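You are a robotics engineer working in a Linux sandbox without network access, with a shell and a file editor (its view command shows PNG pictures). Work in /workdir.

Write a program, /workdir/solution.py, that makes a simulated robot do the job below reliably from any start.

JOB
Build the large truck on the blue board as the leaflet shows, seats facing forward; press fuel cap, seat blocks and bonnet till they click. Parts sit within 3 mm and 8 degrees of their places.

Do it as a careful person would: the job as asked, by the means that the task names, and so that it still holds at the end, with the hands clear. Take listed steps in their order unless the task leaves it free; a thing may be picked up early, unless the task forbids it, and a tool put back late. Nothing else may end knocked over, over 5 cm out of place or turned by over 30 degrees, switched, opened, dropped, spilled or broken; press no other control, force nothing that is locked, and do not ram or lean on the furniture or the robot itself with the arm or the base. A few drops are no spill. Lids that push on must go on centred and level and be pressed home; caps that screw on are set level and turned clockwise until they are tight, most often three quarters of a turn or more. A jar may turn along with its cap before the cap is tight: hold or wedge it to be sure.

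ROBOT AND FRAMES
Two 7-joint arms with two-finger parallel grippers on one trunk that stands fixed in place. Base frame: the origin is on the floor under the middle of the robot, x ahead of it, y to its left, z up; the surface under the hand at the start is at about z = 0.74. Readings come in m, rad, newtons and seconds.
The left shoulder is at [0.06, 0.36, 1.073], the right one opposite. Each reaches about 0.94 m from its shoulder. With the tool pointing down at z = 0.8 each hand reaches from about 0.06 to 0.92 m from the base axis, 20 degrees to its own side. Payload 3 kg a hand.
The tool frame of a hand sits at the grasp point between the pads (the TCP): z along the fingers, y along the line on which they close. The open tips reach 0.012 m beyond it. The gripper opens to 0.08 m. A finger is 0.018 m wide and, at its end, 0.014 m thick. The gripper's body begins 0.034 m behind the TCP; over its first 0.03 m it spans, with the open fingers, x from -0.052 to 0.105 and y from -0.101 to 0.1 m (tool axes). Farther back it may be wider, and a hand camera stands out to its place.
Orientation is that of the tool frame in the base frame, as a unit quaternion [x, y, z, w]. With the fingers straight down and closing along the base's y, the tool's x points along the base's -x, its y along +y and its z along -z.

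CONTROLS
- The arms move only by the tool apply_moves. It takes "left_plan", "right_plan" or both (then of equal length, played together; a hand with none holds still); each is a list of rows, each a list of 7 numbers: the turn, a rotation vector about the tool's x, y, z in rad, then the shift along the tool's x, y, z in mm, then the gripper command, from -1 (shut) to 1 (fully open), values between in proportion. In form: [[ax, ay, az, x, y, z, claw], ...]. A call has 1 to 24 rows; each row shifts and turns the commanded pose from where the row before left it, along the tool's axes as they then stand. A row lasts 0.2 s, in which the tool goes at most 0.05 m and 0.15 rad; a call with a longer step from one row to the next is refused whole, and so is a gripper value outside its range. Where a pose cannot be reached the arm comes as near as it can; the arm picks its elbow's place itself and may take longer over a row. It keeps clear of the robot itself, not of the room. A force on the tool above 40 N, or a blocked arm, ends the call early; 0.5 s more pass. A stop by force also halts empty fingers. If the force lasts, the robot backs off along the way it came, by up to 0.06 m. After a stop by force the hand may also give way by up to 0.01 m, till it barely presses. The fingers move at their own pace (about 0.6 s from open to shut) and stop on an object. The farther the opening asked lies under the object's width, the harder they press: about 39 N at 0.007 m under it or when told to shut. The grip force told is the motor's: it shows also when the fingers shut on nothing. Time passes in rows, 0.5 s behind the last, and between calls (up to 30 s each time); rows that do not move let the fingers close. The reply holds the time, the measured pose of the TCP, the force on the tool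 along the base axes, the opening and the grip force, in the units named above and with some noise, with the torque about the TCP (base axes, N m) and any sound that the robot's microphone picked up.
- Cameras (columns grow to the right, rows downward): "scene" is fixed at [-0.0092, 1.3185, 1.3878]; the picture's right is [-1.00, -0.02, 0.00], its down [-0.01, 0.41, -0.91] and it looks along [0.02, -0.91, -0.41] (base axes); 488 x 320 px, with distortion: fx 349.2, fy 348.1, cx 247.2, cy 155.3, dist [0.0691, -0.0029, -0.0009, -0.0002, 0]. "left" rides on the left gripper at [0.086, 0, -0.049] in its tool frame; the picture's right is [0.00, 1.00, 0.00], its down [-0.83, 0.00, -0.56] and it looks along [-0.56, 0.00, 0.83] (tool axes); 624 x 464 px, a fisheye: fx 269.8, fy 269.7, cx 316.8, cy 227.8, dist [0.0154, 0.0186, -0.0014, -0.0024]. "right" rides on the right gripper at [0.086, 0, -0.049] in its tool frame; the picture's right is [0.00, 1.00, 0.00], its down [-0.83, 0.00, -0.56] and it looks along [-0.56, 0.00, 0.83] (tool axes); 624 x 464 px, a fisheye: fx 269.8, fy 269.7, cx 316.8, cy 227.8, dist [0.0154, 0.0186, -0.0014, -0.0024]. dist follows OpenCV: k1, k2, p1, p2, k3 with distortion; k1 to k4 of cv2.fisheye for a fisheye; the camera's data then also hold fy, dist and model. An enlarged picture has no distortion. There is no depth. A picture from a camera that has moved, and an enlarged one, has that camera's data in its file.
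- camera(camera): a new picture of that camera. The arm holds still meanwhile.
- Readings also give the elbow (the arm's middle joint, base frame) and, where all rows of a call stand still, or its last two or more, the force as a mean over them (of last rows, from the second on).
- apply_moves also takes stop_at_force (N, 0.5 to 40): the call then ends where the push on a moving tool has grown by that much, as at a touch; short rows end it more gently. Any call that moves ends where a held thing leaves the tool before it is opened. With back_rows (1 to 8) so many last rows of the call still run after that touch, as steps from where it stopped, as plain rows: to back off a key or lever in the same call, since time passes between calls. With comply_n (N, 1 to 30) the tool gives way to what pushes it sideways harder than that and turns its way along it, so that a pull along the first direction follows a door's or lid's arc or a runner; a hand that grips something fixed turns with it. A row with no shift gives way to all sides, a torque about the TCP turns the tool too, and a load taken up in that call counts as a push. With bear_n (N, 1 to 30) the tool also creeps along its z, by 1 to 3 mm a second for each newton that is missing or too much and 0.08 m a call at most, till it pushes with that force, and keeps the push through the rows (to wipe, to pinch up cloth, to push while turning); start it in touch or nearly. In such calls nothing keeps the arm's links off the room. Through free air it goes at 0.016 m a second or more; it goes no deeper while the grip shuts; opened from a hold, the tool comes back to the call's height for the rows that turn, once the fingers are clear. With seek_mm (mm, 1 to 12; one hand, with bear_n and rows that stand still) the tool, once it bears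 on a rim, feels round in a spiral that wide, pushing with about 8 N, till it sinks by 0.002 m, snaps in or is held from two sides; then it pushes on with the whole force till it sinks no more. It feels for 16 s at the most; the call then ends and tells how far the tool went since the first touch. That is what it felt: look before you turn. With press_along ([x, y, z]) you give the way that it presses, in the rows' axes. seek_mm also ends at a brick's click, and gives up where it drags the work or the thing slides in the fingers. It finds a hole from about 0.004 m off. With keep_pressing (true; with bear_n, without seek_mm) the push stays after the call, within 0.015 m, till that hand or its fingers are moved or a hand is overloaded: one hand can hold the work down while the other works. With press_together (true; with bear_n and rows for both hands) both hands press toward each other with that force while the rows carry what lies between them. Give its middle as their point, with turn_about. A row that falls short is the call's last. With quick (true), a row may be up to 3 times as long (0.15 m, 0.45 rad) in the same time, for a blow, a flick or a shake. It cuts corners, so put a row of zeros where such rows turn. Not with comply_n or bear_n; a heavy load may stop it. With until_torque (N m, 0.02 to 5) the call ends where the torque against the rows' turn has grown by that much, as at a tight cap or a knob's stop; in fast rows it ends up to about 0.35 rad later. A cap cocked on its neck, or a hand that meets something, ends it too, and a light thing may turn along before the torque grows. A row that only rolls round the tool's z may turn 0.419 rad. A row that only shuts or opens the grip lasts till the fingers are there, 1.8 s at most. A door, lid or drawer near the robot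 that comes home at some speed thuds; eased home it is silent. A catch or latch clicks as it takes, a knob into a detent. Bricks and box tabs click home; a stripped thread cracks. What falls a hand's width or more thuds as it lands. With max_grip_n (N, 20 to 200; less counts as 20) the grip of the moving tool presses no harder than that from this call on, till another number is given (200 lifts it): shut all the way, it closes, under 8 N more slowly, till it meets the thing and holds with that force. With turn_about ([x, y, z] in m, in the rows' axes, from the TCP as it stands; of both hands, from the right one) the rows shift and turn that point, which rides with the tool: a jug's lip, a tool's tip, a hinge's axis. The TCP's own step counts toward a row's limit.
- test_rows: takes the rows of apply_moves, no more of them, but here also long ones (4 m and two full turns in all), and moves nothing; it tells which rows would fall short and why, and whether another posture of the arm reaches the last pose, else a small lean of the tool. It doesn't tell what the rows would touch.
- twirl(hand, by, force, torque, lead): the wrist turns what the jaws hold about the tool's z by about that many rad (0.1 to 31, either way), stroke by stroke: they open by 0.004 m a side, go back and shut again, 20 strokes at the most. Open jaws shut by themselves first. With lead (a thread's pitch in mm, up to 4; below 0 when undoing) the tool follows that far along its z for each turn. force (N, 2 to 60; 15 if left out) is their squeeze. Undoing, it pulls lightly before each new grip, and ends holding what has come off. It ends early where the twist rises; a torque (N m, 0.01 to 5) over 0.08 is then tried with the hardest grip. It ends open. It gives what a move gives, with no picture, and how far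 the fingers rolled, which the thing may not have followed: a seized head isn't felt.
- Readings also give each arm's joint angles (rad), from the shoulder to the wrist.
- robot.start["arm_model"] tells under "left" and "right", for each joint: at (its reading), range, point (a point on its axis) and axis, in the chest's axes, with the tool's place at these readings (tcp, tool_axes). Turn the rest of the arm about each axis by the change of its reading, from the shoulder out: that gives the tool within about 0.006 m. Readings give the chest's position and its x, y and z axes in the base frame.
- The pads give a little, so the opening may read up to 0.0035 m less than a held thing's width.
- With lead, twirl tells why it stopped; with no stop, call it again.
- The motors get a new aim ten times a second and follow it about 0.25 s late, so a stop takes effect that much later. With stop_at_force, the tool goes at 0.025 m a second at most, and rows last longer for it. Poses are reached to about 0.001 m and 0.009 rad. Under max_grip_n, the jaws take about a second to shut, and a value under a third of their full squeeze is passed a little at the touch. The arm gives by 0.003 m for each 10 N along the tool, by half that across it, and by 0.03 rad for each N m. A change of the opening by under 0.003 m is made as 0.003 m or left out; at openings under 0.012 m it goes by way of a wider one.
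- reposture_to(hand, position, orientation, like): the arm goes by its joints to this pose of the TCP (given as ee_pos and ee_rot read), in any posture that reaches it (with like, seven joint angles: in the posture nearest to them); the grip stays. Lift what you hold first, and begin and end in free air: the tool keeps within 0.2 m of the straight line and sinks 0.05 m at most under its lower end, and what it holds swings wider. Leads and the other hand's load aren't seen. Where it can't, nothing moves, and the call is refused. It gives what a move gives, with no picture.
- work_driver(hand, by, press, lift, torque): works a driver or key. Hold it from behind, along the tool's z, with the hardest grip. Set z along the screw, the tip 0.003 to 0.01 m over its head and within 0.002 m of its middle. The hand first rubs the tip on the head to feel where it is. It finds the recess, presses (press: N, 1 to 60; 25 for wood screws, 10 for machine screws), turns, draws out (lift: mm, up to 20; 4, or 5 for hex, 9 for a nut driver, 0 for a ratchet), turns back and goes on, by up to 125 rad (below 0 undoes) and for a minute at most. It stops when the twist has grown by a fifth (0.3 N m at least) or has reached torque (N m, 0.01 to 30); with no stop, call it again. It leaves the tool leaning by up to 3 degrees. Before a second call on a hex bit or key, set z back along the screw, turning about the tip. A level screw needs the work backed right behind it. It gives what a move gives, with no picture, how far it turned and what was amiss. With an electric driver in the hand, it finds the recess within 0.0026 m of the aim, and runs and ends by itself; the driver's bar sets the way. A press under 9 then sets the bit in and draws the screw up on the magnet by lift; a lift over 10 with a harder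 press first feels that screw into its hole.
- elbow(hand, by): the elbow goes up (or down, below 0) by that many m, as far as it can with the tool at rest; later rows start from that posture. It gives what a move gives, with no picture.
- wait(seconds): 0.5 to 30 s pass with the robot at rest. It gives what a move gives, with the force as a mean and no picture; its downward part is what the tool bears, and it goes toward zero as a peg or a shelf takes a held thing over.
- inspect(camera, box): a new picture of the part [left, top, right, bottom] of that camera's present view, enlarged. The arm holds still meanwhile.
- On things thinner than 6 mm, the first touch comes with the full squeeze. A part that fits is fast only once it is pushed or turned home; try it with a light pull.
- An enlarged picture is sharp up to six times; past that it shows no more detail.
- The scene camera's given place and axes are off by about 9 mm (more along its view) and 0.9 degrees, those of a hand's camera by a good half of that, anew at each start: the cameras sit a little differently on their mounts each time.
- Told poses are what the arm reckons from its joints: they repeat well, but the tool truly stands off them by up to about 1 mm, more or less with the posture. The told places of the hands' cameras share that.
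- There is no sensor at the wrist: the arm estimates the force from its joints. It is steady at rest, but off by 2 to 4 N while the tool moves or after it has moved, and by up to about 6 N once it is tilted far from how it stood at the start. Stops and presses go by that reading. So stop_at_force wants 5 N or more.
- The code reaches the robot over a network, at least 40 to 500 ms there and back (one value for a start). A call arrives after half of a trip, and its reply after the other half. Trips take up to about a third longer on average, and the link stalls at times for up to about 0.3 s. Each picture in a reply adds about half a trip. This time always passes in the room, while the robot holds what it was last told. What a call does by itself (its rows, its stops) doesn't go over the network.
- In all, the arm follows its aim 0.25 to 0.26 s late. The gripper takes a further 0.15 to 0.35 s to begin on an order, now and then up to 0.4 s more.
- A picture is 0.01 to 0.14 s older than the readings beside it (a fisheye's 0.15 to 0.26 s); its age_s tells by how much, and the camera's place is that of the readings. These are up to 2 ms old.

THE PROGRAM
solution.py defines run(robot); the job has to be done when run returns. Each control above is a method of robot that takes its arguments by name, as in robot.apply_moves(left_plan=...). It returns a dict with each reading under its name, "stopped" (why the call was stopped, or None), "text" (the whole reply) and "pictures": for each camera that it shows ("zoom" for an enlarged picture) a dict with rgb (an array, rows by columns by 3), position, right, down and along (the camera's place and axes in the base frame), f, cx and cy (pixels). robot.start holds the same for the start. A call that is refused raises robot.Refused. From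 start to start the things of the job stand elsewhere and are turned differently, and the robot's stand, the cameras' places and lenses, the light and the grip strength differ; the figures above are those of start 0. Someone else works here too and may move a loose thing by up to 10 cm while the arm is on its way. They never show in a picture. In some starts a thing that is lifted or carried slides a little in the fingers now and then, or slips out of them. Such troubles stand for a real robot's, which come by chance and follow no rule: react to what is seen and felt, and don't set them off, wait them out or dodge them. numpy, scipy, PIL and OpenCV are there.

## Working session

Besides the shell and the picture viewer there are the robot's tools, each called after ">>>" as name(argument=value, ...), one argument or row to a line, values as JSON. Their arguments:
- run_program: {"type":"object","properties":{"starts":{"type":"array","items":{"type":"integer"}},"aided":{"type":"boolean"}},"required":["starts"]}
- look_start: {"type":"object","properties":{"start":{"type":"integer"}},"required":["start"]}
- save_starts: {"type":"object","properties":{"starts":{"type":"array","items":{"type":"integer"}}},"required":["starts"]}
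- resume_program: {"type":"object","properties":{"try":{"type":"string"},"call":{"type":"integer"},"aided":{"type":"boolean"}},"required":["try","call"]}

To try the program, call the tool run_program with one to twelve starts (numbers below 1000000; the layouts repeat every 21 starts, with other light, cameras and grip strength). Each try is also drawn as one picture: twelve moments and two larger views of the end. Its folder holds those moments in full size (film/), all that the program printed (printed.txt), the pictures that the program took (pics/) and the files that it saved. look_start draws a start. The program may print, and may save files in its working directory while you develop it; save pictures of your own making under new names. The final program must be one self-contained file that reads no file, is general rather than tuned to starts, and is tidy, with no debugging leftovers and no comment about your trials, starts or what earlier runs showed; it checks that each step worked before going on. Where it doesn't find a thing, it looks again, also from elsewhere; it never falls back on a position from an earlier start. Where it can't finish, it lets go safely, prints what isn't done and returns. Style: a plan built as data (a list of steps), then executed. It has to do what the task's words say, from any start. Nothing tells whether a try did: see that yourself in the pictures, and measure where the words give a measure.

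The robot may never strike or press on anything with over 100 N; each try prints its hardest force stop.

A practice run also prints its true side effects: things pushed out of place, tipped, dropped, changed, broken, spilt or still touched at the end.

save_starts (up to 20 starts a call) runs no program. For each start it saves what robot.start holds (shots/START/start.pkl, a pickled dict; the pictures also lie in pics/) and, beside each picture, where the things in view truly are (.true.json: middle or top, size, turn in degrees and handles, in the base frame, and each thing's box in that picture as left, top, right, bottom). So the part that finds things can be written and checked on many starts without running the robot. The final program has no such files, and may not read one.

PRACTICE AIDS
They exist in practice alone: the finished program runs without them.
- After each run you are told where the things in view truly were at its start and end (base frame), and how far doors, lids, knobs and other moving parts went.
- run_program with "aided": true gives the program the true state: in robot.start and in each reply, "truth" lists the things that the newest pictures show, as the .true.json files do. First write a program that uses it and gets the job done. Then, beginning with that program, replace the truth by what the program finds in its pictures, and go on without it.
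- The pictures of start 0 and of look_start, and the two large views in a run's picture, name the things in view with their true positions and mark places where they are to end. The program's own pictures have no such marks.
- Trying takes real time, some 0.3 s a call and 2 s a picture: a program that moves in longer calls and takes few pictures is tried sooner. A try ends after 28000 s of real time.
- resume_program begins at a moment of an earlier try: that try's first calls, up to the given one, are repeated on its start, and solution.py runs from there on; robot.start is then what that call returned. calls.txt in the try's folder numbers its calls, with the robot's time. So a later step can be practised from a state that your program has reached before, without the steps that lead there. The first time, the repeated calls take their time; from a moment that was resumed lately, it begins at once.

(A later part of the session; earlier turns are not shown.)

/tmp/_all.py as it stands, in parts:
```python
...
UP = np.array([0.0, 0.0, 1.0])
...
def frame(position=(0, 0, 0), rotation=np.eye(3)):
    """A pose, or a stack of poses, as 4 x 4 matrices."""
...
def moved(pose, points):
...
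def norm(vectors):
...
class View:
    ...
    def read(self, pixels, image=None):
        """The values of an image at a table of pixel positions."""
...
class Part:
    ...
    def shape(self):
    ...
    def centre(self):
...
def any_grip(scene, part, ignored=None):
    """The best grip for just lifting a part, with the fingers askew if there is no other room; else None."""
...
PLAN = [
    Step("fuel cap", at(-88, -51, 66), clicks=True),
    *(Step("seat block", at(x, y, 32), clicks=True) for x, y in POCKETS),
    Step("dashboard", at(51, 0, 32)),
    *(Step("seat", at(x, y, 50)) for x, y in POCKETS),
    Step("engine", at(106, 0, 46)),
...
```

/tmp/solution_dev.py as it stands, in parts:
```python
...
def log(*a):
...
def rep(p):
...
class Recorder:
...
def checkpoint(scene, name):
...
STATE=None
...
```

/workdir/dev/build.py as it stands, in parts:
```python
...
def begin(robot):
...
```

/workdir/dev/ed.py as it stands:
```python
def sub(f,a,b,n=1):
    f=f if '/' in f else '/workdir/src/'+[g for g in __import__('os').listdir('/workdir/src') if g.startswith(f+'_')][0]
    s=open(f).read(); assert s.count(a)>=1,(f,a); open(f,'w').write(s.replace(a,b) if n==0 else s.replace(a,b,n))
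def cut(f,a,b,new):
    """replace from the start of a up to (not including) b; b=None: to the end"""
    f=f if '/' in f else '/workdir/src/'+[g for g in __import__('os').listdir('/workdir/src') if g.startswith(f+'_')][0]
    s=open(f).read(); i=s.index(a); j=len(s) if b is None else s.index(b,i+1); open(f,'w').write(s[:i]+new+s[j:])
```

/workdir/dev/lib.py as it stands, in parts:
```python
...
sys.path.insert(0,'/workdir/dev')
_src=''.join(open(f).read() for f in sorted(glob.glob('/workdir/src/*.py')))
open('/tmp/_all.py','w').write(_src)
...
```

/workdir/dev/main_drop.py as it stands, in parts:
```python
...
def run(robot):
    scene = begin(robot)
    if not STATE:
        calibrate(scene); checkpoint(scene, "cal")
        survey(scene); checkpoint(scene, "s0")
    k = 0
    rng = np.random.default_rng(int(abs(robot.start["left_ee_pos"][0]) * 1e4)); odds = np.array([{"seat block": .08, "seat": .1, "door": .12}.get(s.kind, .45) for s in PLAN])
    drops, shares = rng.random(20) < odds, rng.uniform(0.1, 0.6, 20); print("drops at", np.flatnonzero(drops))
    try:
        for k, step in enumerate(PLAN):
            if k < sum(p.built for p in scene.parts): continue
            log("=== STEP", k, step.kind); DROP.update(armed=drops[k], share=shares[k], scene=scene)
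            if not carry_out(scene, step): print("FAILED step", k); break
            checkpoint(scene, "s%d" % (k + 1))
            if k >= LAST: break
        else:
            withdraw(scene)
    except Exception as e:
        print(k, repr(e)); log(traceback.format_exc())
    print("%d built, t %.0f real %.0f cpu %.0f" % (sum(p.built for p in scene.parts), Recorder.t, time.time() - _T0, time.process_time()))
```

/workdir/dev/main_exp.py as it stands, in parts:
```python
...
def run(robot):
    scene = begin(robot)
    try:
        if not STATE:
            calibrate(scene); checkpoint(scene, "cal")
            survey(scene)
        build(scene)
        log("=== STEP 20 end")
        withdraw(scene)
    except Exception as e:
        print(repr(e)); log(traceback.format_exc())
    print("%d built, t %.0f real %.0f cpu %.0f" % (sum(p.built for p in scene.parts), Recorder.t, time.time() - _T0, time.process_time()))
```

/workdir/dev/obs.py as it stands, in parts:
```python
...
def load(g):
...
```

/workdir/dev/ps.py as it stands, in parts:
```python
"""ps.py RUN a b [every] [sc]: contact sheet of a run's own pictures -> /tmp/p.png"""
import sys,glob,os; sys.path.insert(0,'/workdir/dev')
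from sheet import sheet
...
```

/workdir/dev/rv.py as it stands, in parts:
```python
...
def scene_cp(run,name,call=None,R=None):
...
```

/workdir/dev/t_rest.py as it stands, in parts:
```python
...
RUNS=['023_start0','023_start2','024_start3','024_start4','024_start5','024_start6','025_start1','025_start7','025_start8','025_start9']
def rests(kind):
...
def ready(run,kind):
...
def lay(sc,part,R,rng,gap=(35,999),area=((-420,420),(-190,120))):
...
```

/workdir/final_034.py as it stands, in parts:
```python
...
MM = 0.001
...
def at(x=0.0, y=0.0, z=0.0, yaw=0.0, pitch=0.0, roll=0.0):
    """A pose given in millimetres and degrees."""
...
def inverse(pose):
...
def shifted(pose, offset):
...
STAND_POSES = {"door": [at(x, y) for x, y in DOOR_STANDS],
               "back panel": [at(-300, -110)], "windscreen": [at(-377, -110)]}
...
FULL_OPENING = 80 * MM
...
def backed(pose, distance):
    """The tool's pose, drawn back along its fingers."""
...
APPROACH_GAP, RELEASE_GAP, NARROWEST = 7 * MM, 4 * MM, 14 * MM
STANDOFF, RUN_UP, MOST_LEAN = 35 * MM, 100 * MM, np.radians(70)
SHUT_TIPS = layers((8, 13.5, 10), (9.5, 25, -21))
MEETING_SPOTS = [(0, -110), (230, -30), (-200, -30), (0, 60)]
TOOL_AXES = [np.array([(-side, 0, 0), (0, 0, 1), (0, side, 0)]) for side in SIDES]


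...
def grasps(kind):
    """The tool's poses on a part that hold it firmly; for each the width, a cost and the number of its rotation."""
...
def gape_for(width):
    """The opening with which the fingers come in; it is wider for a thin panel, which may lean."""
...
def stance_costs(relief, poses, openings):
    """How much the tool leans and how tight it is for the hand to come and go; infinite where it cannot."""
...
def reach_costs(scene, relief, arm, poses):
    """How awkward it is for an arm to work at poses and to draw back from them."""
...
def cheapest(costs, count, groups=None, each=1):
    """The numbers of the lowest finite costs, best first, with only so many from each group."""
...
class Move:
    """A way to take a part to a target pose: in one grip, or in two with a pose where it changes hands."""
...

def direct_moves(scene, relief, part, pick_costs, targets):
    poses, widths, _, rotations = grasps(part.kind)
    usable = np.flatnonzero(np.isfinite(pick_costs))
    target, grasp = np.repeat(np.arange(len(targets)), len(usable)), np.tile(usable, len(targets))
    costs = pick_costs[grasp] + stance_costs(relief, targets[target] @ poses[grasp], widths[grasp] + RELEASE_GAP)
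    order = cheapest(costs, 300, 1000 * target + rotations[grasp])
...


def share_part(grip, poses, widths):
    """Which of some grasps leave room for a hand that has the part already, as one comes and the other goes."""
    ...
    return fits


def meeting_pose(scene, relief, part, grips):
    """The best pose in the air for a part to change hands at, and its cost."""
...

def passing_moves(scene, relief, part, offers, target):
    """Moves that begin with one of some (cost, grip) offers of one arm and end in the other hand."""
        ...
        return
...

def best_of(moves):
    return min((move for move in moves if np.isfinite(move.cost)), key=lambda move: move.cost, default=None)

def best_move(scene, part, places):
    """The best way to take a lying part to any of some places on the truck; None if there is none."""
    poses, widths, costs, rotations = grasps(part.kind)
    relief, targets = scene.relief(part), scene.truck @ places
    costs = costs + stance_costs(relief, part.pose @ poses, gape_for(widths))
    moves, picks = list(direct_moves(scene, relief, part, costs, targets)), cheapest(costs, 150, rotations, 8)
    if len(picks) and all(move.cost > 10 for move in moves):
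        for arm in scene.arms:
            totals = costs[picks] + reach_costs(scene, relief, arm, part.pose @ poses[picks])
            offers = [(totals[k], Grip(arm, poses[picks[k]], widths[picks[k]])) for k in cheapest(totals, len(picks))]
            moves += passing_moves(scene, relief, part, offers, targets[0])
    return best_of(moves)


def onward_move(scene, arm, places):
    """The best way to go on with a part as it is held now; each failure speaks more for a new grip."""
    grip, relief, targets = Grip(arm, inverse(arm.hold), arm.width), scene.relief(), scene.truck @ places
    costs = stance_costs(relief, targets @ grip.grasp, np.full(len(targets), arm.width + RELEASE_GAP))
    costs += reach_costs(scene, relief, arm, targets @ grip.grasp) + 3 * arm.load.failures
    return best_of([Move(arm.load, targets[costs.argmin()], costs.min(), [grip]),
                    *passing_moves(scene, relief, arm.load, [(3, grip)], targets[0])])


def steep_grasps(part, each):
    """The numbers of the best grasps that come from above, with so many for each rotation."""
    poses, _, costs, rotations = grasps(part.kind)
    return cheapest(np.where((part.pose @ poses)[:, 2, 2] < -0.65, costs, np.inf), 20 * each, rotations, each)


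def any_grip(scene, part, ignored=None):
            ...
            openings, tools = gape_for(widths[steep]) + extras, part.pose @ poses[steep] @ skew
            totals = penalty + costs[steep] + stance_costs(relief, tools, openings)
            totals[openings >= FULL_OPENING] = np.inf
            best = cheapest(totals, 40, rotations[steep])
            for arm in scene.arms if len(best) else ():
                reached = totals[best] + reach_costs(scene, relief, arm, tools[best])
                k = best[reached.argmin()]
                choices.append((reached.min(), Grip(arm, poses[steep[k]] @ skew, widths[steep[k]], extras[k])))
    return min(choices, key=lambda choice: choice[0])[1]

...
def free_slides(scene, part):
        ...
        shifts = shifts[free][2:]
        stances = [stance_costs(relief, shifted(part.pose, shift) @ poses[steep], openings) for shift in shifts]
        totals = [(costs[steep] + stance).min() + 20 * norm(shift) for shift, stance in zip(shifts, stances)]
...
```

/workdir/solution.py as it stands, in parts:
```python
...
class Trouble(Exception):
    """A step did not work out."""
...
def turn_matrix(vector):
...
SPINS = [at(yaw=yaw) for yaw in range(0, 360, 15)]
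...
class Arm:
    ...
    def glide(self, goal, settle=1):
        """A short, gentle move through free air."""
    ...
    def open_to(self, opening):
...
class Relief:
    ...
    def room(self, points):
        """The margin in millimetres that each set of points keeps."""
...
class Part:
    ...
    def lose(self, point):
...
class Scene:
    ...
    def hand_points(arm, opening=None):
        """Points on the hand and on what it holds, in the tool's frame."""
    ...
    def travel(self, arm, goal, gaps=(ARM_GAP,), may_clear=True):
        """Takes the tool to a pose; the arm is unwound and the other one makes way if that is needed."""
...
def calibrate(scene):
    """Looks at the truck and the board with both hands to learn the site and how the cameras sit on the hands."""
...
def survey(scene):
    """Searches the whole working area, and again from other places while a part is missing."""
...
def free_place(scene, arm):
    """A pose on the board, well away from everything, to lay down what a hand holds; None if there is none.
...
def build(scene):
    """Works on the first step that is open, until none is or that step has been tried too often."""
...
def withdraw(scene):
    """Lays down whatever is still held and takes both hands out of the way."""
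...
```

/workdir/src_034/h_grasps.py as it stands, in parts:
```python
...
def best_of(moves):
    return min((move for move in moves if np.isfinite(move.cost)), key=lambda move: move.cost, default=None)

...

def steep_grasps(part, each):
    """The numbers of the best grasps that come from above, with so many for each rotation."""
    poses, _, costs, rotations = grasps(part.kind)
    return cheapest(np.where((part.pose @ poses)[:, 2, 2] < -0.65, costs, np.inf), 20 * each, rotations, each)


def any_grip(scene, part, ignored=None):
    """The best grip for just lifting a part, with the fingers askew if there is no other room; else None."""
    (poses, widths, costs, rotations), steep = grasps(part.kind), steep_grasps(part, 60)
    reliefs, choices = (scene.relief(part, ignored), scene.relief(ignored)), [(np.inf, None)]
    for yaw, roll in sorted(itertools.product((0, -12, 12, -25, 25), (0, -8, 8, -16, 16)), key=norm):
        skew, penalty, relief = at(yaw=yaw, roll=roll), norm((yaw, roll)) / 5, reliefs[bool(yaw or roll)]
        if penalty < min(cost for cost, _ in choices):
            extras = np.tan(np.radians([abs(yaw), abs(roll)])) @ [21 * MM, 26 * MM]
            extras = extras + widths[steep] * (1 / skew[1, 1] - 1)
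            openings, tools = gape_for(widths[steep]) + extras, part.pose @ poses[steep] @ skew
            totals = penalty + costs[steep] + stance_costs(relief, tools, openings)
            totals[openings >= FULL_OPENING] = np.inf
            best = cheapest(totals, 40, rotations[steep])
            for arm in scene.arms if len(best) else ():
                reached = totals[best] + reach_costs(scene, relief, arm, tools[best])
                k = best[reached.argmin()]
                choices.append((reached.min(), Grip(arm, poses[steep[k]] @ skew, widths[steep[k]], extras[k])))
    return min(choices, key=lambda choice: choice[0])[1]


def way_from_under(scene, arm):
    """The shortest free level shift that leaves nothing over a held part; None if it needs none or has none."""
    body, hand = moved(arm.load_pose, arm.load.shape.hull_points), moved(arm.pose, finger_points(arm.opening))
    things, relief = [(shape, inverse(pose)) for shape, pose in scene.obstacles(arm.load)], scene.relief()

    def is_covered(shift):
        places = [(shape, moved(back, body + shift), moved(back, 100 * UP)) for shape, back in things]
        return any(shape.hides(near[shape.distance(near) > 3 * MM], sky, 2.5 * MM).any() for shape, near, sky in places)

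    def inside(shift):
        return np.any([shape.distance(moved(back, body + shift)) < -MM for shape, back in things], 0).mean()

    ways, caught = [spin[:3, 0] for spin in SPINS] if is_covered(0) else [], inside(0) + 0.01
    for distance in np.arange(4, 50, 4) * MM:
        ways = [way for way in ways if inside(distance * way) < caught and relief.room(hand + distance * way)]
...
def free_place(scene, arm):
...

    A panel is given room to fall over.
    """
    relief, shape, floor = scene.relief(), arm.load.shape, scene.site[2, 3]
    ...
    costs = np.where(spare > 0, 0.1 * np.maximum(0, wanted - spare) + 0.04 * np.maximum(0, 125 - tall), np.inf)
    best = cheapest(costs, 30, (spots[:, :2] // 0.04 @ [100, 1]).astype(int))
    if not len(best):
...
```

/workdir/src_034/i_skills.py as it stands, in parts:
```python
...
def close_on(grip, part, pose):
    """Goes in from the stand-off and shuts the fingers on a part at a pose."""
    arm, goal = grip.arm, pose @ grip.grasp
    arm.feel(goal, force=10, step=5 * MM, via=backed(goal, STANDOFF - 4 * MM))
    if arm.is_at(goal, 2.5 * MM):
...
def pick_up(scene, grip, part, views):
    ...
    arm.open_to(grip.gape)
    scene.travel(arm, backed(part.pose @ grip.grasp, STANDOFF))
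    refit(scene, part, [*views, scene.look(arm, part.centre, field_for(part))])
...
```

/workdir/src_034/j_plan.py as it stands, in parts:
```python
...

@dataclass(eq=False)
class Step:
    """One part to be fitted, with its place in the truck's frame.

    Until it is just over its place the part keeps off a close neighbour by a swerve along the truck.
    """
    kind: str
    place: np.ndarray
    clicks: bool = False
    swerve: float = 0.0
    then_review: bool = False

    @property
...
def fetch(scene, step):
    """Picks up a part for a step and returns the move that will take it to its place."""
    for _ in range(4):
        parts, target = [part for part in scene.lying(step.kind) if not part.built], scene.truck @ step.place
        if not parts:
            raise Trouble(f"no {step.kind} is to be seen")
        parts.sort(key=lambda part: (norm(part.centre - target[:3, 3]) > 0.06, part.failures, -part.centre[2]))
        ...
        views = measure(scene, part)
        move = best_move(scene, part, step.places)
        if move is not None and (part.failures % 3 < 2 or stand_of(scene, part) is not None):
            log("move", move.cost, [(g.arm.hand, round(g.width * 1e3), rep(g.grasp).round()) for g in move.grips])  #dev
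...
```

```bash
cd /workdir; export OMP_NUM_THREADS=1 OPENBLAS_NUM_THREADS=1
cat > /tmp/e1.py <<'E'
import sys; sys.path.insert(0,'/workdir/dev')
from ed import *
sub('h','''@dataclass
class Grip:
    """An arm's hold on a part: the tool's pose in the part's frame, the width held and what a skew adds to it."""
    arm: Arm
    grasp: np.ndarray
    width: float
    extra: float = 0.0

    @property
    def gape(self):
        return float(gape_for(self.width)) + self.extra
''','''def pick_costs(relief, part, tools, openings):
    """The stance costs of taking a lying part. Beside a flat panel the fingertips may come down to the ground."""
    return stance_costs(relief, backed(tools, 2 * MM * (part.kind in STAND_POSES)), openings)


def with_reach(scene, relief, arm, tools, costs, rotations):
    """The costs of some poses for one arm, whose awkwardness is judged once for each rotation."""
    best, awkward = cheapest(costs, len(costs), rotations), np.full(rotations.max(initial=0) + 1, np.inf)
    if len(best):
        awkward[rotations[best]] = reach_costs(scene, relief, arm, tools[best])
    return costs + awkward[rotations]


@dataclass
class Grip:
    """An arm's hold on a part: the tool's pose in the part's frame and the width held.

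    The fingers may come in askew, by a yaw and a roll and with some extra opening; they turn the part as they shut.
    """
    arm: Arm
    grasp: np.ndarray
    width: float
    skew: tuple = (0, 0)
    extra: float = 0.0

    @property
    def approach(self):
        return self.grasp @ at(yaw=self.skew[0], roll=self.skew[1])

    @property
    def gape(self):
        return float(gape_for(self.width)) + self.extra
''')
cut('h','def direct_moves(','def share_part(','''def direct_moves(scene, relief, part, picks, targets):
    """For each arm, given its costs of picking the part, the best move in one grip."""
    poses, widths, _, rotations = grasps(part.kind)
    usable = np.flatnonzero(np.isfinite(picks).any(0))
    target, grasp = np.repeat(np.arange(len(targets)), len(usable)), np.tile(usable, len(targets))
    tools = targets[target] @ poses[grasp]
    for arm, costs in zip(scene.arms, picks[:, grasp] + stance_costs(relief, tools, widths[grasp] + RELEASE_GAP)):
        order = cheapest(costs, 300, 1000 * target + rotations[grasp])
        if len(order):
            total = costs[order] + reach_costs(scene, relief, arm, tools[order])
            best = order[total.argmin()]
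            yield Move(part, targets[target[best]], total.min(), [Grip(arm, poses[grasp[best]], widths[grasp[best]])])


''')
cut('h','def passing_moves(','def best_of(','''def passing_moves(scene, relief, part, offers, target, breadth):
    """Moves that begin with one of some (cost, grip) offers of one arm and end in the other hand."""
    if not offers:
        return
    (poses, widths, costs, rotations), taker = grasps(part.kind), offers[0][1].arm.other
    costs = costs + stance_costs(relief, target @ poses, widths + RELEASE_GAP)
    costs = with_reach(scene, relief, taker, target @ poses, costs, rotations)
    places, most, pairs = cheapest(costs, 200 * breadth, rotations, 8 * breadth), 6 * breadth, {}
    poses, widths, costs, rotations = poses[places], widths[places], costs[places], rotations[places]
    for cost, grip in offers:
        fits = cost + costs < sorted([np.inf] * most + [total for total, _ in pairs.values()])[most - 1]
        fits[fits] = share_part(grip, poses[fits], widths[fits])
        for k in cheapest(np.where(fits, costs, np.inf), 3 * breadth, rotations):
            turns = grip.grasp[:3, :3].tobytes(), rotations[k]
            if cost + costs[k] < pairs.get(turns, [np.inf])[0]:
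                pairs[turns] = cost + costs[k], [grip, Grip(taker, poses[k], widths[k])]
    for total, grips in sorted(pairs.values(), key=lambda pair: pair[0])[:most]:
        meeting, cost = meeting_pose(scene, relief, part, grips)
        yield Move(part, target, total + cost, grips, meeting)


''')
cut('h','def best_move(','def steep_grasps(','''def best_move(scene, part, places):
    """The best way to take a lying part to any of some places on the truck; None if there is none.

    A change of hands is looked for if one grip is awkward, and more broadly if nothing else will do.
    """
    poses, widths, costs, rotations = grasps(part.kind)
    relief, tools, targets = scene.relief(part), part.pose @ poses, scene.truck @ places
    costs = costs + pick_costs(relief, part, tools, gape_for(widths))
    picks = np.array([with_reach(scene, relief, arm, tools, costs, rotations) for arm in scene.arms])
    moves = list(direct_moves(scene, relief, part, picks, targets))
    for good_enough, breadth in ((10, 1), (np.inf, BROAD)):
        if all(move.cost >= good_enough for move in moves):
            for arm, totals in zip(scene.arms, picks):
                best = cheapest(totals, 150 * breadth, rotations, 8 * breadth)
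                offers = [(totals[k], Grip(arm, poses[k], widths[k])) for k in best]
                moves += passing_moves(scene, relief, part, offers, targets[0], breadth)
    return best_of(moves)


def onward_move(scene, arm, places):
    """The best way to go on with a part as it is held now; each failure speaks more for a new grip."""
    grip, relief, targets = Grip(arm, inverse(arm.hold), arm.width), scene.relief(), scene.truck @ places
    costs = stance_costs(relief, targets @ grip.grasp, np.full(len(targets), arm.width + RELEASE_GAP))
    costs += reach_costs(scene, relief, arm, targets @ grip.grasp) + 3 * arm.load.failures
    return best_of([Move(arm.load, targets[costs.argmin()], costs.min(), [grip]),
                    *passing_moves(scene, relief, arm.load, [(3, grip)], targets[0], BROAD)])


''')
sub('h','''            totals = penalty + costs[steep] + stance_costs(relief, tools, openings)
            totals[openings >= FULL_OPENING] = np.inf
            best = cheapest(totals, 40, rotations[steep])
            for arm in scene.arms if len(best) else ():
                reached = totals[best] + reach_costs(scene, relief, arm, tools[best])
                k = best[reached.argmin()]
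                choices.append((reached.min(), Grip(arm, poses[steep[k]] @ skew, widths[steep[k]], extras[k])))
''','''            totals = penalty + costs[steep] + pick_costs(relief, part, tools, openings)
            totals[openings >= FULL_OPENING] = np.inf
            for arm in scene.arms:
                reached = with_reach(scene, relief, arm, tools, totals, rotations[steep])
                choices += [(reached[k], Grip(arm, poses[steep[k]], widths[steep[k]], (yaw, roll), extras[k]))
                            for k in cheapest(reached, 1)]
''')
sub('h','''    stances = [stance_costs(relief, shifted(part.pose, shift) @ poses[steep], openings) for shift in shifts]''','''    stances = [pick_costs(relief, part, shifted(part.pose, shift) @ poses[steep], openings) for shift in shifts]''')
sub('h','''MEETING_SPOTS = [(0, -110), (230, -30), (-200, -30), (0, 60)]
''','''MEETING_SPOTS = [(0, -110), (230, -30), (-200, -30), (0, 60)]
BROAD = 4
''')
sub('i','''    arm, goal = grip.arm, pose @ grip.grasp
''','''    arm, goal = grip.arm, pose @ grip.approach
''')
sub('i','backed(part.pose @ grip.grasp, STANDOFF)','backed(part.pose @ grip.approach, STANDOFF)')
E
python3 /tmp/e1.py; grep -n "\.grasp\b" src/i_skills.py src/j_plan.py | cut -c1-150
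(timeout 560 python3 dev/t_rest.py 1 6 dashboard "fuel cap" > /tmp/r1.txt 2>&1 &) ; timeout 560 python3 dev/t_rest.py 2 6 engine door windscreen > /tmp/r2.txt 2>&1; wait; sleep 100; cat /tmp/r1.txt /tmp/r2.txt
```

```text
src/i_skills.py:70:            arm.hold = inverse(grip.grasp @ nudge(slip, np.zeros(3)))
src/i_skills.py:143:        log("aside", part.kind, grip.arm.hand, grip.width * 1e3, grip.extra * 1e3, rep(grip.grasp).round())  #dev
src/i_skills.py:222:    scene.travel(taker.arm, backed(giver.arm.load_pose @ taker.grasp, RUN_UP), gaps=[10 * MM])
src/i_skills.py:223:    taker.arm.glide(backed(giver.arm.load_pose @ taker.grasp, STANDOFF + 0.01))
src/i_skills.py:229:    has_slid = apart(part.kind, giver.arm.hold, inverse(giver.grasp)) > 2.5 * MM
src/i_skills.py:230:    if has_slid and not share_part(held, taker.grasp[None], np.array([taker.width])):
src/j_plan.py:61:            log("move", move.cost, [(g.arm.hand, round(g.width * 1e3), rep(g.grasp).round()) for g in move.grips])  #dev
dashboard down [-0.98 -0.17 -0.07] stable 7 H8 H12 H10 H12 H8 H8 2.7s
dashboard down [-0.91 -0.   -0.41] stable 15 -g -g H12 -g H12 -g 2.2s
dashboard down [-0.   -1.   -0.07] stable 7 D9 H8 D9 D8 D8 D8 0.6s
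dashboard down [ 0.  0. -1.] stable 11 D3 D3 D4 D4 D3 D4 0.3s
dashboard down [ 0.    1.   -0.07] stable 8 H9 H8 H8 H7 H8 H9 2.8s
dashboard down [ 1.  0. -0.] stable 64 H12 H13 H10 H11 H11 H10 2.8s
fuel cap down [ 0.  0. -1.] stable 49 D3 D5 D4 D3 D3 D6 2.6s
fuel cap down [-0.  0.  1.] stable 46 H10 H10 H10 H10 H10 H10 4.9s
fuel cap down [-0.99 -0.13 -0.  ] stable 7 -g H10 H15 H11 H10 H10 10.5s
engine down [-1. -0. -0.] stable 12 H8 H9 H9 H9 H8 H9 2.3s
engine down [-0.01  0.    1.  ] stable 37 H10 H10 H11 H10 H10 H10 3.1s
engine down [ 0. -1. -0.] stable 15 H16 H8 H11 H11 -g H9 1.6s
engine down [-0. -0. -1.] stable 63 D6 D6 D5 D6 D6 D6 0.5s
engine down [-0.  1. -0.] stable 15 H9 H10 H9 H8 H12 H15 1.9s
engine down [1. 0. 0.] stable 12 H10 H9 H8 H8 H9 H8 2.1s
door down [-1. -0. -0.] stable 5 H3 D5 D6 D4 D7 D5 1.2s
door down [ 0. -1.  0.] stable 85 H5 H6 H5 H5 H5 H11 3.2s
door down [-0. -0. -1.] stable 3 D1 D1 D1 D2 D1 D1 1.3s
door down [-0. -0.  1.] stable 3 H4 H4 H5 H5 H5 H5 5.1s
door down [ 0.  1. -0.] stable 85 H8 H5 H5 H7 H9 H5 3.8s
door down [ 1. -0. -0.] stable 5 H5 H3 H6 D4 H3 D4 2.8s
windscreen down [-1. -0. -0.] stable 55 H5 H6 H6 H6 H6 H11 2.8s
windscreen down [-0. -0.  1.] stable 6 H6 H4 H4 H5 H5 H5 2.8s
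windscreen down [ 1. -0. -0.] stable 84 H8 H8 H8 H10 H10 H9 2.0s
```

```bash
cd /workdir; export OMP_NUM_THREADS=1 OPENBLAS_NUM_THREADS=1; cat > /tmp/d2.py <<'E'
import sys; sys.path.insert(0,'/workdir/dev')
from t_rest import *
rng=np.random.default_rng(int(sys.argv[1]))
kind=sys.argv[2]
for i in map(int,sys.argv[3].split(',')):
  for _ in range(int(sys.argv[4])):
    n,R,ang=rests(kind)[i]
    sc,part,st=ready(RUNS[rng.integers(10)],kind); lay(sc,part,R,rng)
    m=best_move(sc,part,st.places)
    if m: print('move',round(m.cost,1)); continue
    g=any_grip(sc,part); arm=g.arm
    arm.load,arm.hold,arm.width,part.pose=part,inverse(g.grasp),g.width,None
    m=onward_move(sc,arm,st.places)
    print(kind,n.round(2),arm.hand,'w%.0f'%(g.width*1e3),g.skew,(g.grasp[:3,3]*1e3).round(),g.grasp[:3,2].round(1),g.grasp[:3,0].round(1),m and (round(m.cost,1),len(m.grips)),flush=True)
E
python3 /tmp/d2.py 1 dashboard 1 20 | sed 's/np.float64//g'
```

```text
dashboard [-0.91 -0.   -0.41] left w42 (0, -8) [13. -1. 21.] [-1.   0.3  0. ] [0.3 1.  0. ] NoneTraceback (most recent call last):
  File "/tmp/d2.py", line 11, in <module>
    g=any_grip(sc,part); arm=g.arm
                             ^^^^^
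AttributeError: 'NoneType' object has no attribute 'arm'
```

```bash
cd /workdir; export OMP_NUM_THREADS=1 OPENBLAS_NUM_THREADS=1; sed -i "s#glob.glob('/workdir/src/\*.py')#glob.glob('/workdir/'+os.environ.get('SRC','src')+'/*.py')#" dev/lib.py; cat > /tmp/d3.py <<'E'
import sys; sys.path.insert(0,'/workdir/dev')
from t_rest import *
kind='dashboard'
for i in (0,1):
  n,R,ang=rests(kind)[i]
  for dz in (0,-1):
    out=[]
    for yaw in range(0,360,45):
        sc,part,st=ready('025_start7',kind)
        Rm=at(yaw=yaw)[:3,:3]@R; T=frame(np.array([.466,-.391,0.75])-Rm@part.shape.centre,Rm); part.pose=shifted(T,(sc.site[2,3]+dz*MM-moved(T,part.shape.corners)[:,2].min())*UP)
        m=best_move(sc,part,st.places); out.append('%s%.0f'%('DH'[len(m.grips)-1],m.cost) if m else '-g' if any_grip(sc,part) else '--')
    print(n.round(2),dz,'centre',((part.centre[2]-sc.site[2,3])*1e3).round(1),*out,flush=True)
E
(SRC=src_034 python3 /tmp/d3.py > /tmp/o1.txt 2>&1 &); python3 /tmp/d3.py > /tmp/o2.txt 2>&1; sleep 5; cat /tmp/o1.txt; echo; cat /tmp/o2.txt; cat runs/036_start889/pics/1241_zoom.json | head -c 600; ls runs/036_start889/pics | sort -n | grep png | tail -12 | tr '\n' ' '
```

```text
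[-0.98 -0.17 -0.07] 0 centre 8.9 H9 H10 H11 H9 H9 H9 H9 H9
[-0.98 -0.17 -0.07] -1 centre 7.9 H9 H10 H11 H9 H9 H9 H9 H9
[-0.91 -0.   -0.41] 0 centre 10.5 -g -g -g -g -g -g -g -g
[-0.91 -0.   -0.41] -1 centre 9.5 -g -g -g -g -g -g -g -g

[-0.98 -0.17 -0.07] 0 centre 8.9 H9 H10 H11 H9 H9 H9 H9 H9
[-0.98 -0.17 -0.07] -1 centre 7.9 H9 H10 H11 H9 H9 H9 H9 H9
[-0.91 -0.   -0.41] 0 centre 10.5 -g -g -g -g -g -g -g -g
[-0.91 -0.   -0.41] -1 centre 9.5 -g -g -g -g -g -g -g -g
{"position": [0.5594, -0.3542, 0.9121], "right": [-0.0008, -1.0, 0.0002], "down": [-0.6497, 0.0007, 0.7603], "along": [-0.7602, 0.0005, -0.6497], "f": 545.5, "cx": 332.9, "cy": 553.1, "age_s": 0.181}1814_zoom.png 1816_zoom.png 1819_zoom.png 1831_zoom.png 1833_zoom.png 1836_zoom.png 1848_zoom.png 1850_zoom.png 1853_zoom.png 1865_zoom.png 1867_zoom.png 1870_zoom.png 
```

```bash
cd /workdir; sed -n 1,275p src/c_vision.py | grep -n -A22 "^class View\|^def fit("| head -90
```

```text
11:class View:
12-    """An enlarged picture, with the pose of the camera that took it."""
13-
14-    def __init__(self, picture, pose, white=0.0):
15-        self.pose = pose
16-        self.focal = picture["f"]
17-        self.middle = np.array([picture["cx"], picture["cy"]])
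18-        self.size = np.array(picture["rgb"].shape[1::-1])
19-        self.image = cv2.GaussianBlur(np.log(picture["rgb"].astype(np.float32) + 10), (0, 0), 0.9)
20-        self.white, self.likenesses = white, {}
21-        self.noise = max(0.004, 3 * float(np.median(norm(self.image[:, 2:] - self.image[:, :-2]))) / 2)
22-        self.blockers, self.fixed_edges = [], np.zeros(self.size[::-1], np.float32)
23-
24-    @property
25-    def eye(self):
26-        return self.pose[:3, 3]
27-
28-    def likeness(self, colour):
29-        """An image that tells, from 0 to 1, how well each pixel fits a colour."""
30-        if colour not in self.likenesses:
31-            balanced = cv2.GaussianBlur(self.image, (0, 0), 0.7) - self.white
32-            middle, spread = np.float32(COLOURS[colour])
33-            away = (balanced[..., ::2] - balanced[..., 1:2] - middle) / spread
--
134:def fit(views, shape, pose, obstacles=(), reach=3 * MM, slack=(0.01, 0.3)):
135-    """Moves a shape until its edges lie on those in the views.
136-
137-    slack is the expected error of the pose as (metres, radians), or a matrix that weighs a step from it.
138-    Edges that the truck or the stands would explain as well count little toward the score.
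139-    """
140-    prior = np.diag(np.repeat(slack, 3) ** -2.0) if np.ndim(slack) == 1 else slack
141-    start = pose
142-    for width in narrowing(reach):
143-        found = []
144-        for view in views:
145-            index = visible_edges(view, shape, pose, obstacles)
146-            if len(index):
147-                tangents = shape.tangents[index] @ pose[:3, :3].T
148-                points = moved(pose, shape.points[index])
149-                found.append((index, Matches(view, points, tangents, 2.5 * width, shape.colour)))
150-        if not found:
151-            return Fit(pose, 0.0, 0)
152-        for _ in range(4):
153-            centre = moved(pose, shape.centre)
154-            away = np.r_[centre - moved(start, shape.centre), difference(pose, start)[3:]]
155-            information, pull, merits = prior.copy(), -prior @ away, []
156-            for index, matches in found:
```

```bash
cd /workdir; export OMP_NUM_THREADS=1 OPENBLAS_NUM_THREADS=1; cat > /tmp/e2.py <<'E'
import sys; sys.path.insert(0,'/workdir/dev')
from ed import *
cut('h','def best_move(','def onward_move(','''def steep_grasps(part, each):
    """The numbers of the best grasps that come from above, with so many for each rotation."""
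    poses, _, costs, rotations = grasps(part.kind)
    return cheapest(np.where((part.pose @ poses)[:, 2, 2] < -0.65, costs, np.inf), 20 * each, rotations, each)


def skewed_offers(scene, relief, part, skew, count):
    """For each arm, a list of its best grips from above with the fingers askew, as (cost, grip)."""
    poses, widths, costs, rotations = (column[steep_grasps(part, 60)] for column in grasps(part.kind))
    turn = at(yaw=skew[0], roll=skew[1])
    extras = np.tan(np.radians(np.abs(skew))) @ [21 * MM, 26 * MM] + widths * (1 / turn[1, 1] - 1)
    openings, tools = gape_for(widths) + extras, part.pose @ poses @ turn
    costs = costs + norm(skew) / 5 + pick_costs(relief, part, tools, openings)
    costs[openings >= FULL_OPENING] = np.inf
    for arm in scene.arms:
        totals = with_reach(scene, relief, arm, tools, costs, rotations)
        yield [(totals[k], Grip(arm, poses[k], widths[k], skew, extras[k])) for k in cheapest(totals, count)]


def best_move(scene, part, places, broadly=False):
    """The best way to take a lying part to any of some places on the truck; None if there is none.

    A change of hands is looked for if one grip is awkward; broadly, if asked, when nothing else will do.
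    """
    poses, widths, costs, rotations = grasps(part.kind)
    relief, tools, targets = scene.relief(part), part.pose @ poses, scene.truck @ places
    costs = costs + pick_costs(relief, part, tools, gape_for(widths))
    picks = np.array([with_reach(scene, relief, arm, tools, costs, rotations) for arm in scene.arms])

    def handovers(breadth, more_offers):
        for arm, totals, *more in zip(scene.arms, picks, *more_offers):
            best = cheapest(totals, 150 * breadth, rotations, 8 * breadth)
            offers = sum(more, [(totals[k], Grip(arm, poses[k], widths[k])) for k in best])
            yield from passing_moves(scene, relief, part, offers, targets[0], breadth)

    move = best_of(direct_moves(scene, relief, part, picks, targets))
    if move is None or move.cost > 10:
        move = best_of([move, *handovers(1, [])])
    if move is None and broadly:
        whole = scene.relief()
        move = best_of(handovers(BROAD, [skewed_offers(scene, whole, part, skew, 100) for skew in SKEWS[1:]]))
    return move


''')
sub('h','return min((move for move in moves if np.isfinite(move.cost)), key=lambda move: move.cost, default=None)','return min((move for move in moves if move and np.isfinite(move.cost)), key=lambda move: move.cost, default=None)')
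s=open('/workdir/src/h_grasps.py').read()
i=s.rindex('def steep_grasps('); j=s.index('def way_from_under(')
s=s[:i]+'''def any_grip(scene, part, ignored=None):
    """The best grip for just lifting a part, with the fingers askew if there is no other room; else None."""
    reliefs, best = (scene.relief(part, ignored), scene.relief(ignored)), (np.inf, None)
    for skew in SKEWS:
        if norm(skew) / 5 < best[0]:
            best = min(sum(skewed_offers(scene, reliefs[any(skew)], part, skew, 1), [best]), key=lambda offer: offer[0])
    return best[1]


'''+s[j:]
open('/workdir/src/h_grasps.py','w').write(s)
sub('h','BROAD = 4\n','SKEWS = sorted(itertools.product((0, -12, 12, -25, 25), (0, -8, 8, -16, 16, -24, 24)), key=norm)\nBROAD = 4\n')
sub('h','''    for cost, grip in offers:
        fits = cost''','''    for cost, grip in sorted(offers, key=lambda offer: offer[0]):
        fits = cost''')
sub('j','''    """Picks up a part for a step and returns the move that will take it to its place."""
    for _ in range(4):''','''    """Picks up a part for a step and returns the move that will take it to its place.

    A part that is hard to get at is first given room; only then are unusual grips tried.
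    """
    for attempt in range(4):''')
sub('j','''        move = best_move(scene, part, step.places)
        if move is not None and''','''        move = best_move(scene, part, step.places, broadly=attempt > 0)
        if move is not None and''')
sub('j','round(g.width * 1e3), rep(g.grasp).round())','round(g.width * 1e3), g.skew, rep(g.grasp).round())')
sub('/workdir/dev/t_rest.py',"""m=best_move(sc,part,st.places)
                res.append('%s%.0f'%('DH'[len(m.grips)-1],m.cost) if m""","""m=best_move(sc,part,st.places); b=''
                if not m: m=best_move(sc,part,st.places,True); b='s' if m and any(m.grips[0].skew) else 'b'
                res.append('%s%s%.0f'%(b,'DH'[len(m.grips)-1],m.cost) if m""")
E
python3 /tmp/e2.py
(timeout 560 python3 dev/t_rest.py 1 10 dashboard > /tmp/r1.txt 2>&1 &) ; timeout 560 python3 dev/t_rest.py 2 8 "fuel cap" > /tmp/r2.txt 2>&1; sleep 60; cat /tmp/r1.txt /tmp/r2.txt
```

```text
dashboard down [-0.98 -0.17 -0.07] stable 7 H8 sH12 H10 H12 H8 H8 H9 H8 H8 H8 3.6s
dashboard down [-0.91 -0.   -0.41] stable 15 H12 sH13 sH14 sH13 H12 H12 sH15 H13 H12 H13 6.4s
dashboard down [-0.   -1.   -0.07] stable 7 H7 D9 H7 D8 D8 D8 H8 D8 H8 H7 1.4s
dashboard down [ 0.  0. -1.] stable 11 D3 D4 D3 D4 D3 D3 D5 D4 D3 D3 0.3s
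dashboard down [ 0.    1.   -0.07] stable 8 D10 H8 H9 H8 H9 H8 H7 H8 H9 H9 2.4s
dashboard down [ 1.  0. -0.] stable 64 H13 bH10 H12 sH19 H11 H11 H12 H11 H11 H13 3.4s
fuel cap down [ 0.  0. -1.] stable 49 D4 D3 D4 D5 D3 D4 D4 D4 2.9s
fuel cap down [-0.  0.  1.] stable 46 H10 H10 H10 H10 H11 H12 H10 H11 3.7s
fuel cap down [-0.99 -0.13 -0.  ] stable 7 H13 -g sH15 bH11 bH12 bH10 bH11 H12 13.9s
```

```bash
cd /workdir; export OMP_NUM_THREADS=1 OPENBLAS_NUM_THREADS=1; cat > /tmp/e3.py <<'E'
import sys; sys.path.insert(0,'/workdir/dev')
from ed import *
sub('h','''    A panel is given room to fall over.
''','''    A panel is given room to fall over, and nothing is put back where it was if that can be helped.
''')
sub('h','''    best = cheapest(costs, 30, (spots[:, :2] // 0.04''','''    costs += 4 * (norm(spots - moved(arm.load.taken_from, shape.centre)) < 0.08)
    best = cheapest(costs, 30, (spots[:, :2] // 0.04''')
E
python3 /tmp/e3.py; cat > dev/t_cmp.py <<'E'
"""t_cmp.py: the move chosen at each step of real scenes (run with SRC=src_034 for the old planner)"""
from t_rest import *
runs=['025_start7','024_start5','028_start11','032_start14','034_start16','034_start17','034_start18','034_start19','023_start2','024_start4']
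for r in runs:
    sc=scene_cp('runs/'+r,'s0'); out=[]; t=time.time()
    if sc.leaflet is None: sc.leaflet=sc.site@at(-70,195,-5)
    if r=='025_start7': [p for p in sc.parts if p.kind=='fuel cap'][0].pose=at(251.5,-323,739.5,yaw=20)
    for st in PLAN:
        ps=[p for p in sc.parts if p.kind==st.kind and not p.built and p.pose is not None]
        if not ps: out.append('?'); continue
        ps.sort(key=lambda p:-p.centre[2])
        for p in ps:
            m=best_move(sc,p,st.places)
            if m: break
        out.append('%s%s%.1f'%('DH'[len(m.grips)-1],m.grips[0].arm.hand[0],m.cost) if m else '-g' if any_grip(sc,p) else '--'); p.pose,p.built=sc.truck@st.place,True
    print(r[4:],*out,'%.0fs'%(time.time()-t),flush=True)
E
(SRC=src_034 timeout 570 python3 dev/t_cmp.py > /tmp/o1.txt 2>&1 &); timeout 570 python3 dev/t_cmp.py > /tmp/o2.txt 2>&1; sleep 8; paste -d'\n' /tmp/o1.txt /tmp/o2.txt
```

```text
start7 -- Dl4.1 Dl4.0 Dr5.9 Dr2.6 -g Hr12.2 Dl7.5 Hl5.3 Hl5.8 Dr5.6 Dl3.2 Dl1.4 Dr1.8 Dl0.6 Dl1.1 Dl0.8 Dl0.8 Dr3.4 Dr7.9 46s
start7 Dl6.7 Dl4.1 Dl4.1 Dr5.9 Dr2.6 -g Hr12.2 Dl7.5 Hl5.3 Hl5.8 Dr5.6 Dl3.2 Dl1.4 Dr1.8 Dl0.6 Dl1.1 Dl0.8 Dl0.8 Dr3.4 Dr7.9 39s
start5 Dr4.9 Dr3.8 Dr2.1 Dr2.3 Dr2.6 Dr3.8 Dr2.2 Dl6.6 Hr6.7 Hl5.3 Dr6.3 Dl3.2 Dl1.5 Dr1.9 Dl0.6 Dl1.1 Dl0.8 Dl0.8 Dr3.1 Dr8.0 22s
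start5 Dr4.9 Dr3.9 Dr2.0 Dr2.3 Dr2.6 Dr3.8 Dr2.2 Dl6.6 Hr6.7 Hl5.3 Dr6.3 Dl3.2 Dl1.5 Dr1.9 Dl0.6 Dl1.1 Dl0.8 Dl0.8 Dr3.1 Dr8.0 21s
start11 Dl3.8 Dl2.5 Dl3.4 Dl3.0 -g Dl4.2 Dr4.7 Hr4.0 Hl6.1 Hr4.9 Dr5.5 Dr1.6 Dl1.2 Dl1.0 Dl0.4 Dl0.7 Dl0.4 Dl0.4 Dr3.0 Dr8.5 28s
start11 Dl3.8 Dl2.5 Dl3.4 Dl3.0 -g Dl4.1 Dr4.6 Hr4.0 Hl6.1 Hr4.9 Dr5.5 Dr1.6 Dl1.2 Dl1.0 Dl0.4 Dl0.7 Dl0.4 Dl0.4 Dr3.0 Dr8.5 27s
start14 Dl9.7 Dr1.5 Dr1.8 Dr3.2 Dr3.5 Dl3.3 Hr5.7 Hl8.8 Hr5.3 -g Dr5.5 Dr1.2 Dl0.8 Dl0.8 Dl0.4 Dl0.8 Dl0.4 Dl0.4 Dr1.9 Dr9.0 34s
start14 Dl9.7 Dr1.5 Dr1.8 Dr3.1 Dr3.5 Dl3.3 Hr5.7 Hl8.9 Hr5.2 -g Dr5.5 Dr1.2 Dl0.8 Dl0.8 Dl0.4 Dl0.8 Dl0.4 Dl0.4 Dr1.9 Dr9.1 28s
start16 Dl4.5 Dr1.5 Dr1.8 Dl5.7 Dr1.9 Dl5.2 Dl1.9 Hr4.6 Hr4.1 -g Dr6.1 Dr1.2 Dl0.8 Dl0.8 Dl0.4 Dl0.8 Dl0.4 Dl0.4 Dr1.9 Dr8.6 35s
start16 Dl4.5 Dr1.5 Dr1.8 Dl5.7 Dr1.9 Dl5.2 Dl1.9 Hr4.6 Hr4.1 -g Dr6.1 Dr1.2 Dl0.8 Dl0.8 Dl0.4 Dl0.8 Dl0.4 Dl0.5 Dr1.9 Dr8.6 33s
start17 Dl3.1 Dr1.3 Dr2.7 Dr4.7 Dl4.5 Dr4.2 Dl2.1 Hl5.5 Hr5.6 Hr5.3 Dr5.5 Dr2.4 Dl1.1 Dl1.6 Dl0.4 Dl0.9 Dl0.4 Dl0.6 Dr3.0 Dr8.1 38s
start17 Dl3.1 Dr1.3 Dr2.7 Dr4.6 Dl4.5 Dr4.2 Dl2.1 Hl5.5 Hr5.6 Hr5.3 Dr5.5 Dr2.4 Dl1.1 Dl1.6 Dl0.4 Dl0.9 Dl0.4 Dl0.6 Dr3.0 Dr8.1 37s
start18 Dl4.4 Dr1.5 Dr1.8 Dl5.0 -g Dr4.2 Dl2.6 Hr4.6 Hr6.7 Hr5.5 Dr6.8 Dl2.3 Dl1.2 Dl1.3 Dl0.4 Dl0.7 Dl0.4 Dl0.4 Dr3.2 Dr8.3 35s
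start18 Dl4.4 Dr1.5 Dr1.8 Dl5.0 -g Dr4.2 Dl2.6 Hr4.6 Hr6.7 Hr5.5 Dr6.8 Dl2.3 Dl1.2 Dl1.3 Dl0.4 Dl0.7 Dl0.4 Dl0.4 Dr3.2 Dr8.3 42s
start19 Dr5.9 Dr1.3 Dr1.6 Dr2.3 -g Dr3.7 Hr4.7 Hl5.5 Hl7.2 Hl4.1 Dr5.5 Dr2.6 Dl1.0 Dl1.7 Dl0.6 Dl1.1 Dl0.6 Dl0.8 Dr3.1 Dr7.9 41s
start19 Dr5.9 Dr1.3 Dr1.6 Dr2.3 -g Dr3.7 Hr4.7 Hl5.5 Hl7.2 Hl4.1 Dr5.5 Dr2.6 Dl1.1 Dl1.7 Dl0.6 Dl1.1 Dl0.6 Dl0.8 Dr3.1 Dr7.9 37s
start2 Dl4.6 Dl3.7 Dl2.4 Dl5.1 Dr4.2 Dr4.8 Hr9.7 Hl6.6 Hr4.5 -g Dr5.7 Dl1.5 Dl2.4 Dl1.8 Dl0.9 Dl0.7 Dl1.0 Dl1.4 Dl3.1 Dl8.5 32s
start2 Dl4.6 Dl3.7 Dl2.4 Dl5.1 Dl4.1 Dr4.8 Hr9.7 Hl6.6 Hr4.5 -g Dr5.7 Dl1.5 Dl2.4 Dl1.9 Dl0.9 Dl0.7 Dl1.0 Dl1.4 Dl3.1 Dl8.5 37s

start4 Dl3.7 Dl2.4 Dr2.0 Dl5.5 Dl3.5 Dl8.1 Hr5.4 Hr4.4 Hr5.2 -g Dr5.5 Dl1.9 Dl1.7 Dl1.5 Dl0.4 Dl0.9 Dl0.8 Dl0.4 Dl3.1 Dl6.9 37s
```

```bash
cd /workdir; export OMP_NUM_THREADS=1 OPENBLAS_NUM_THREADS=1; cat > dev/main_topple.py <<'E'
import warnings; warnings.filterwarnings("ignore", "Gimbal")
TOPPLE = {}
_deliver = deliver
def deliver(scene, move, step):
    if PLAN.index(step) not in TOPPLE:
        return _deliver(scene, move, step)
    axis, angles = TOPPLE.pop(PLAN.index(step)); arm, part = move.grips[0].arm, move.part
    kind = part.kind
    place, relief, c, options = free_place(scene, arm), scene.relief(), part.shape.centre, []
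    for n, angle in enumerate(angles):
        for spin in SPINS[::3]:
            a = arm.hold[:3, :3].T[:, 1] if axis is None else np.array(axis, float)
            R = spin[:3, :3] @ place[:3, :3] @ turn_matrix(np.radians(angle) * a)
            pose = frame(moved(place, c) - R @ c, R)
            for h in np.arange(-40, 80, 2) * MM:
                tool = shifted(pose, h * UP) @ inverse(arm.hold)
                if relief.room(moved(tool, scene.hand_points(arm, arm.opening + 0.02))) >= 4: break
            options.append((reach_costs(scene, relief, arm, tool[None])[0] + 100 * h + 0.1 * n, tool))
    cost, tool = min(options, key=lambda o: o[0])
    if not np.isfinite(cost):
        log("cannot topple"); return _deliver(scene, move, step)
    scene.travel(arm, tool)
    log("TOPPLE", kind, rep(inverse(scene.site) @ arm.load_pose))
    centre = moved(arm.load_pose, c)
    arm.open_to(arm.opening + 0.02); arm.load = arm.hold = None
    arm.glide(backed(arm.pose, 0.04)); part.lose(centre)
    raise Trouble("toppled")
def run(robot):
    scene = begin(robot)
    s = 1 if int(abs(robot.start["left_ee_pos"][0]) * 1e4) % 2 else -1
    TOPPLE.update({0: (None, (70, -70)), 5: ((0, 1, 0), (-40,)), 12: ((0, 1, 0), (28 * s,)), 14: ((1, 0, 0), (28 * s,)), 17: ((1, 0, 0), (-28 * s,))})
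    try:
        if not STATE:
            calibrate(scene); checkpoint(scene, "cal")
            survey(scene)
        build(scene)
        log("=== STEP 20 end")
        withdraw(scene)
    except Exception as e:
        print(repr(e)); log(traceback.format_exc())
    print("%d built, t %.0f real %.0f cpu %.0f" % (sum(p.built for p in scene.parts), Recorder.t, time.time() - _T0, time.process_time()))
E
python3 dev/build.py dev/main_topple.py
```

```text
2742 lines
```

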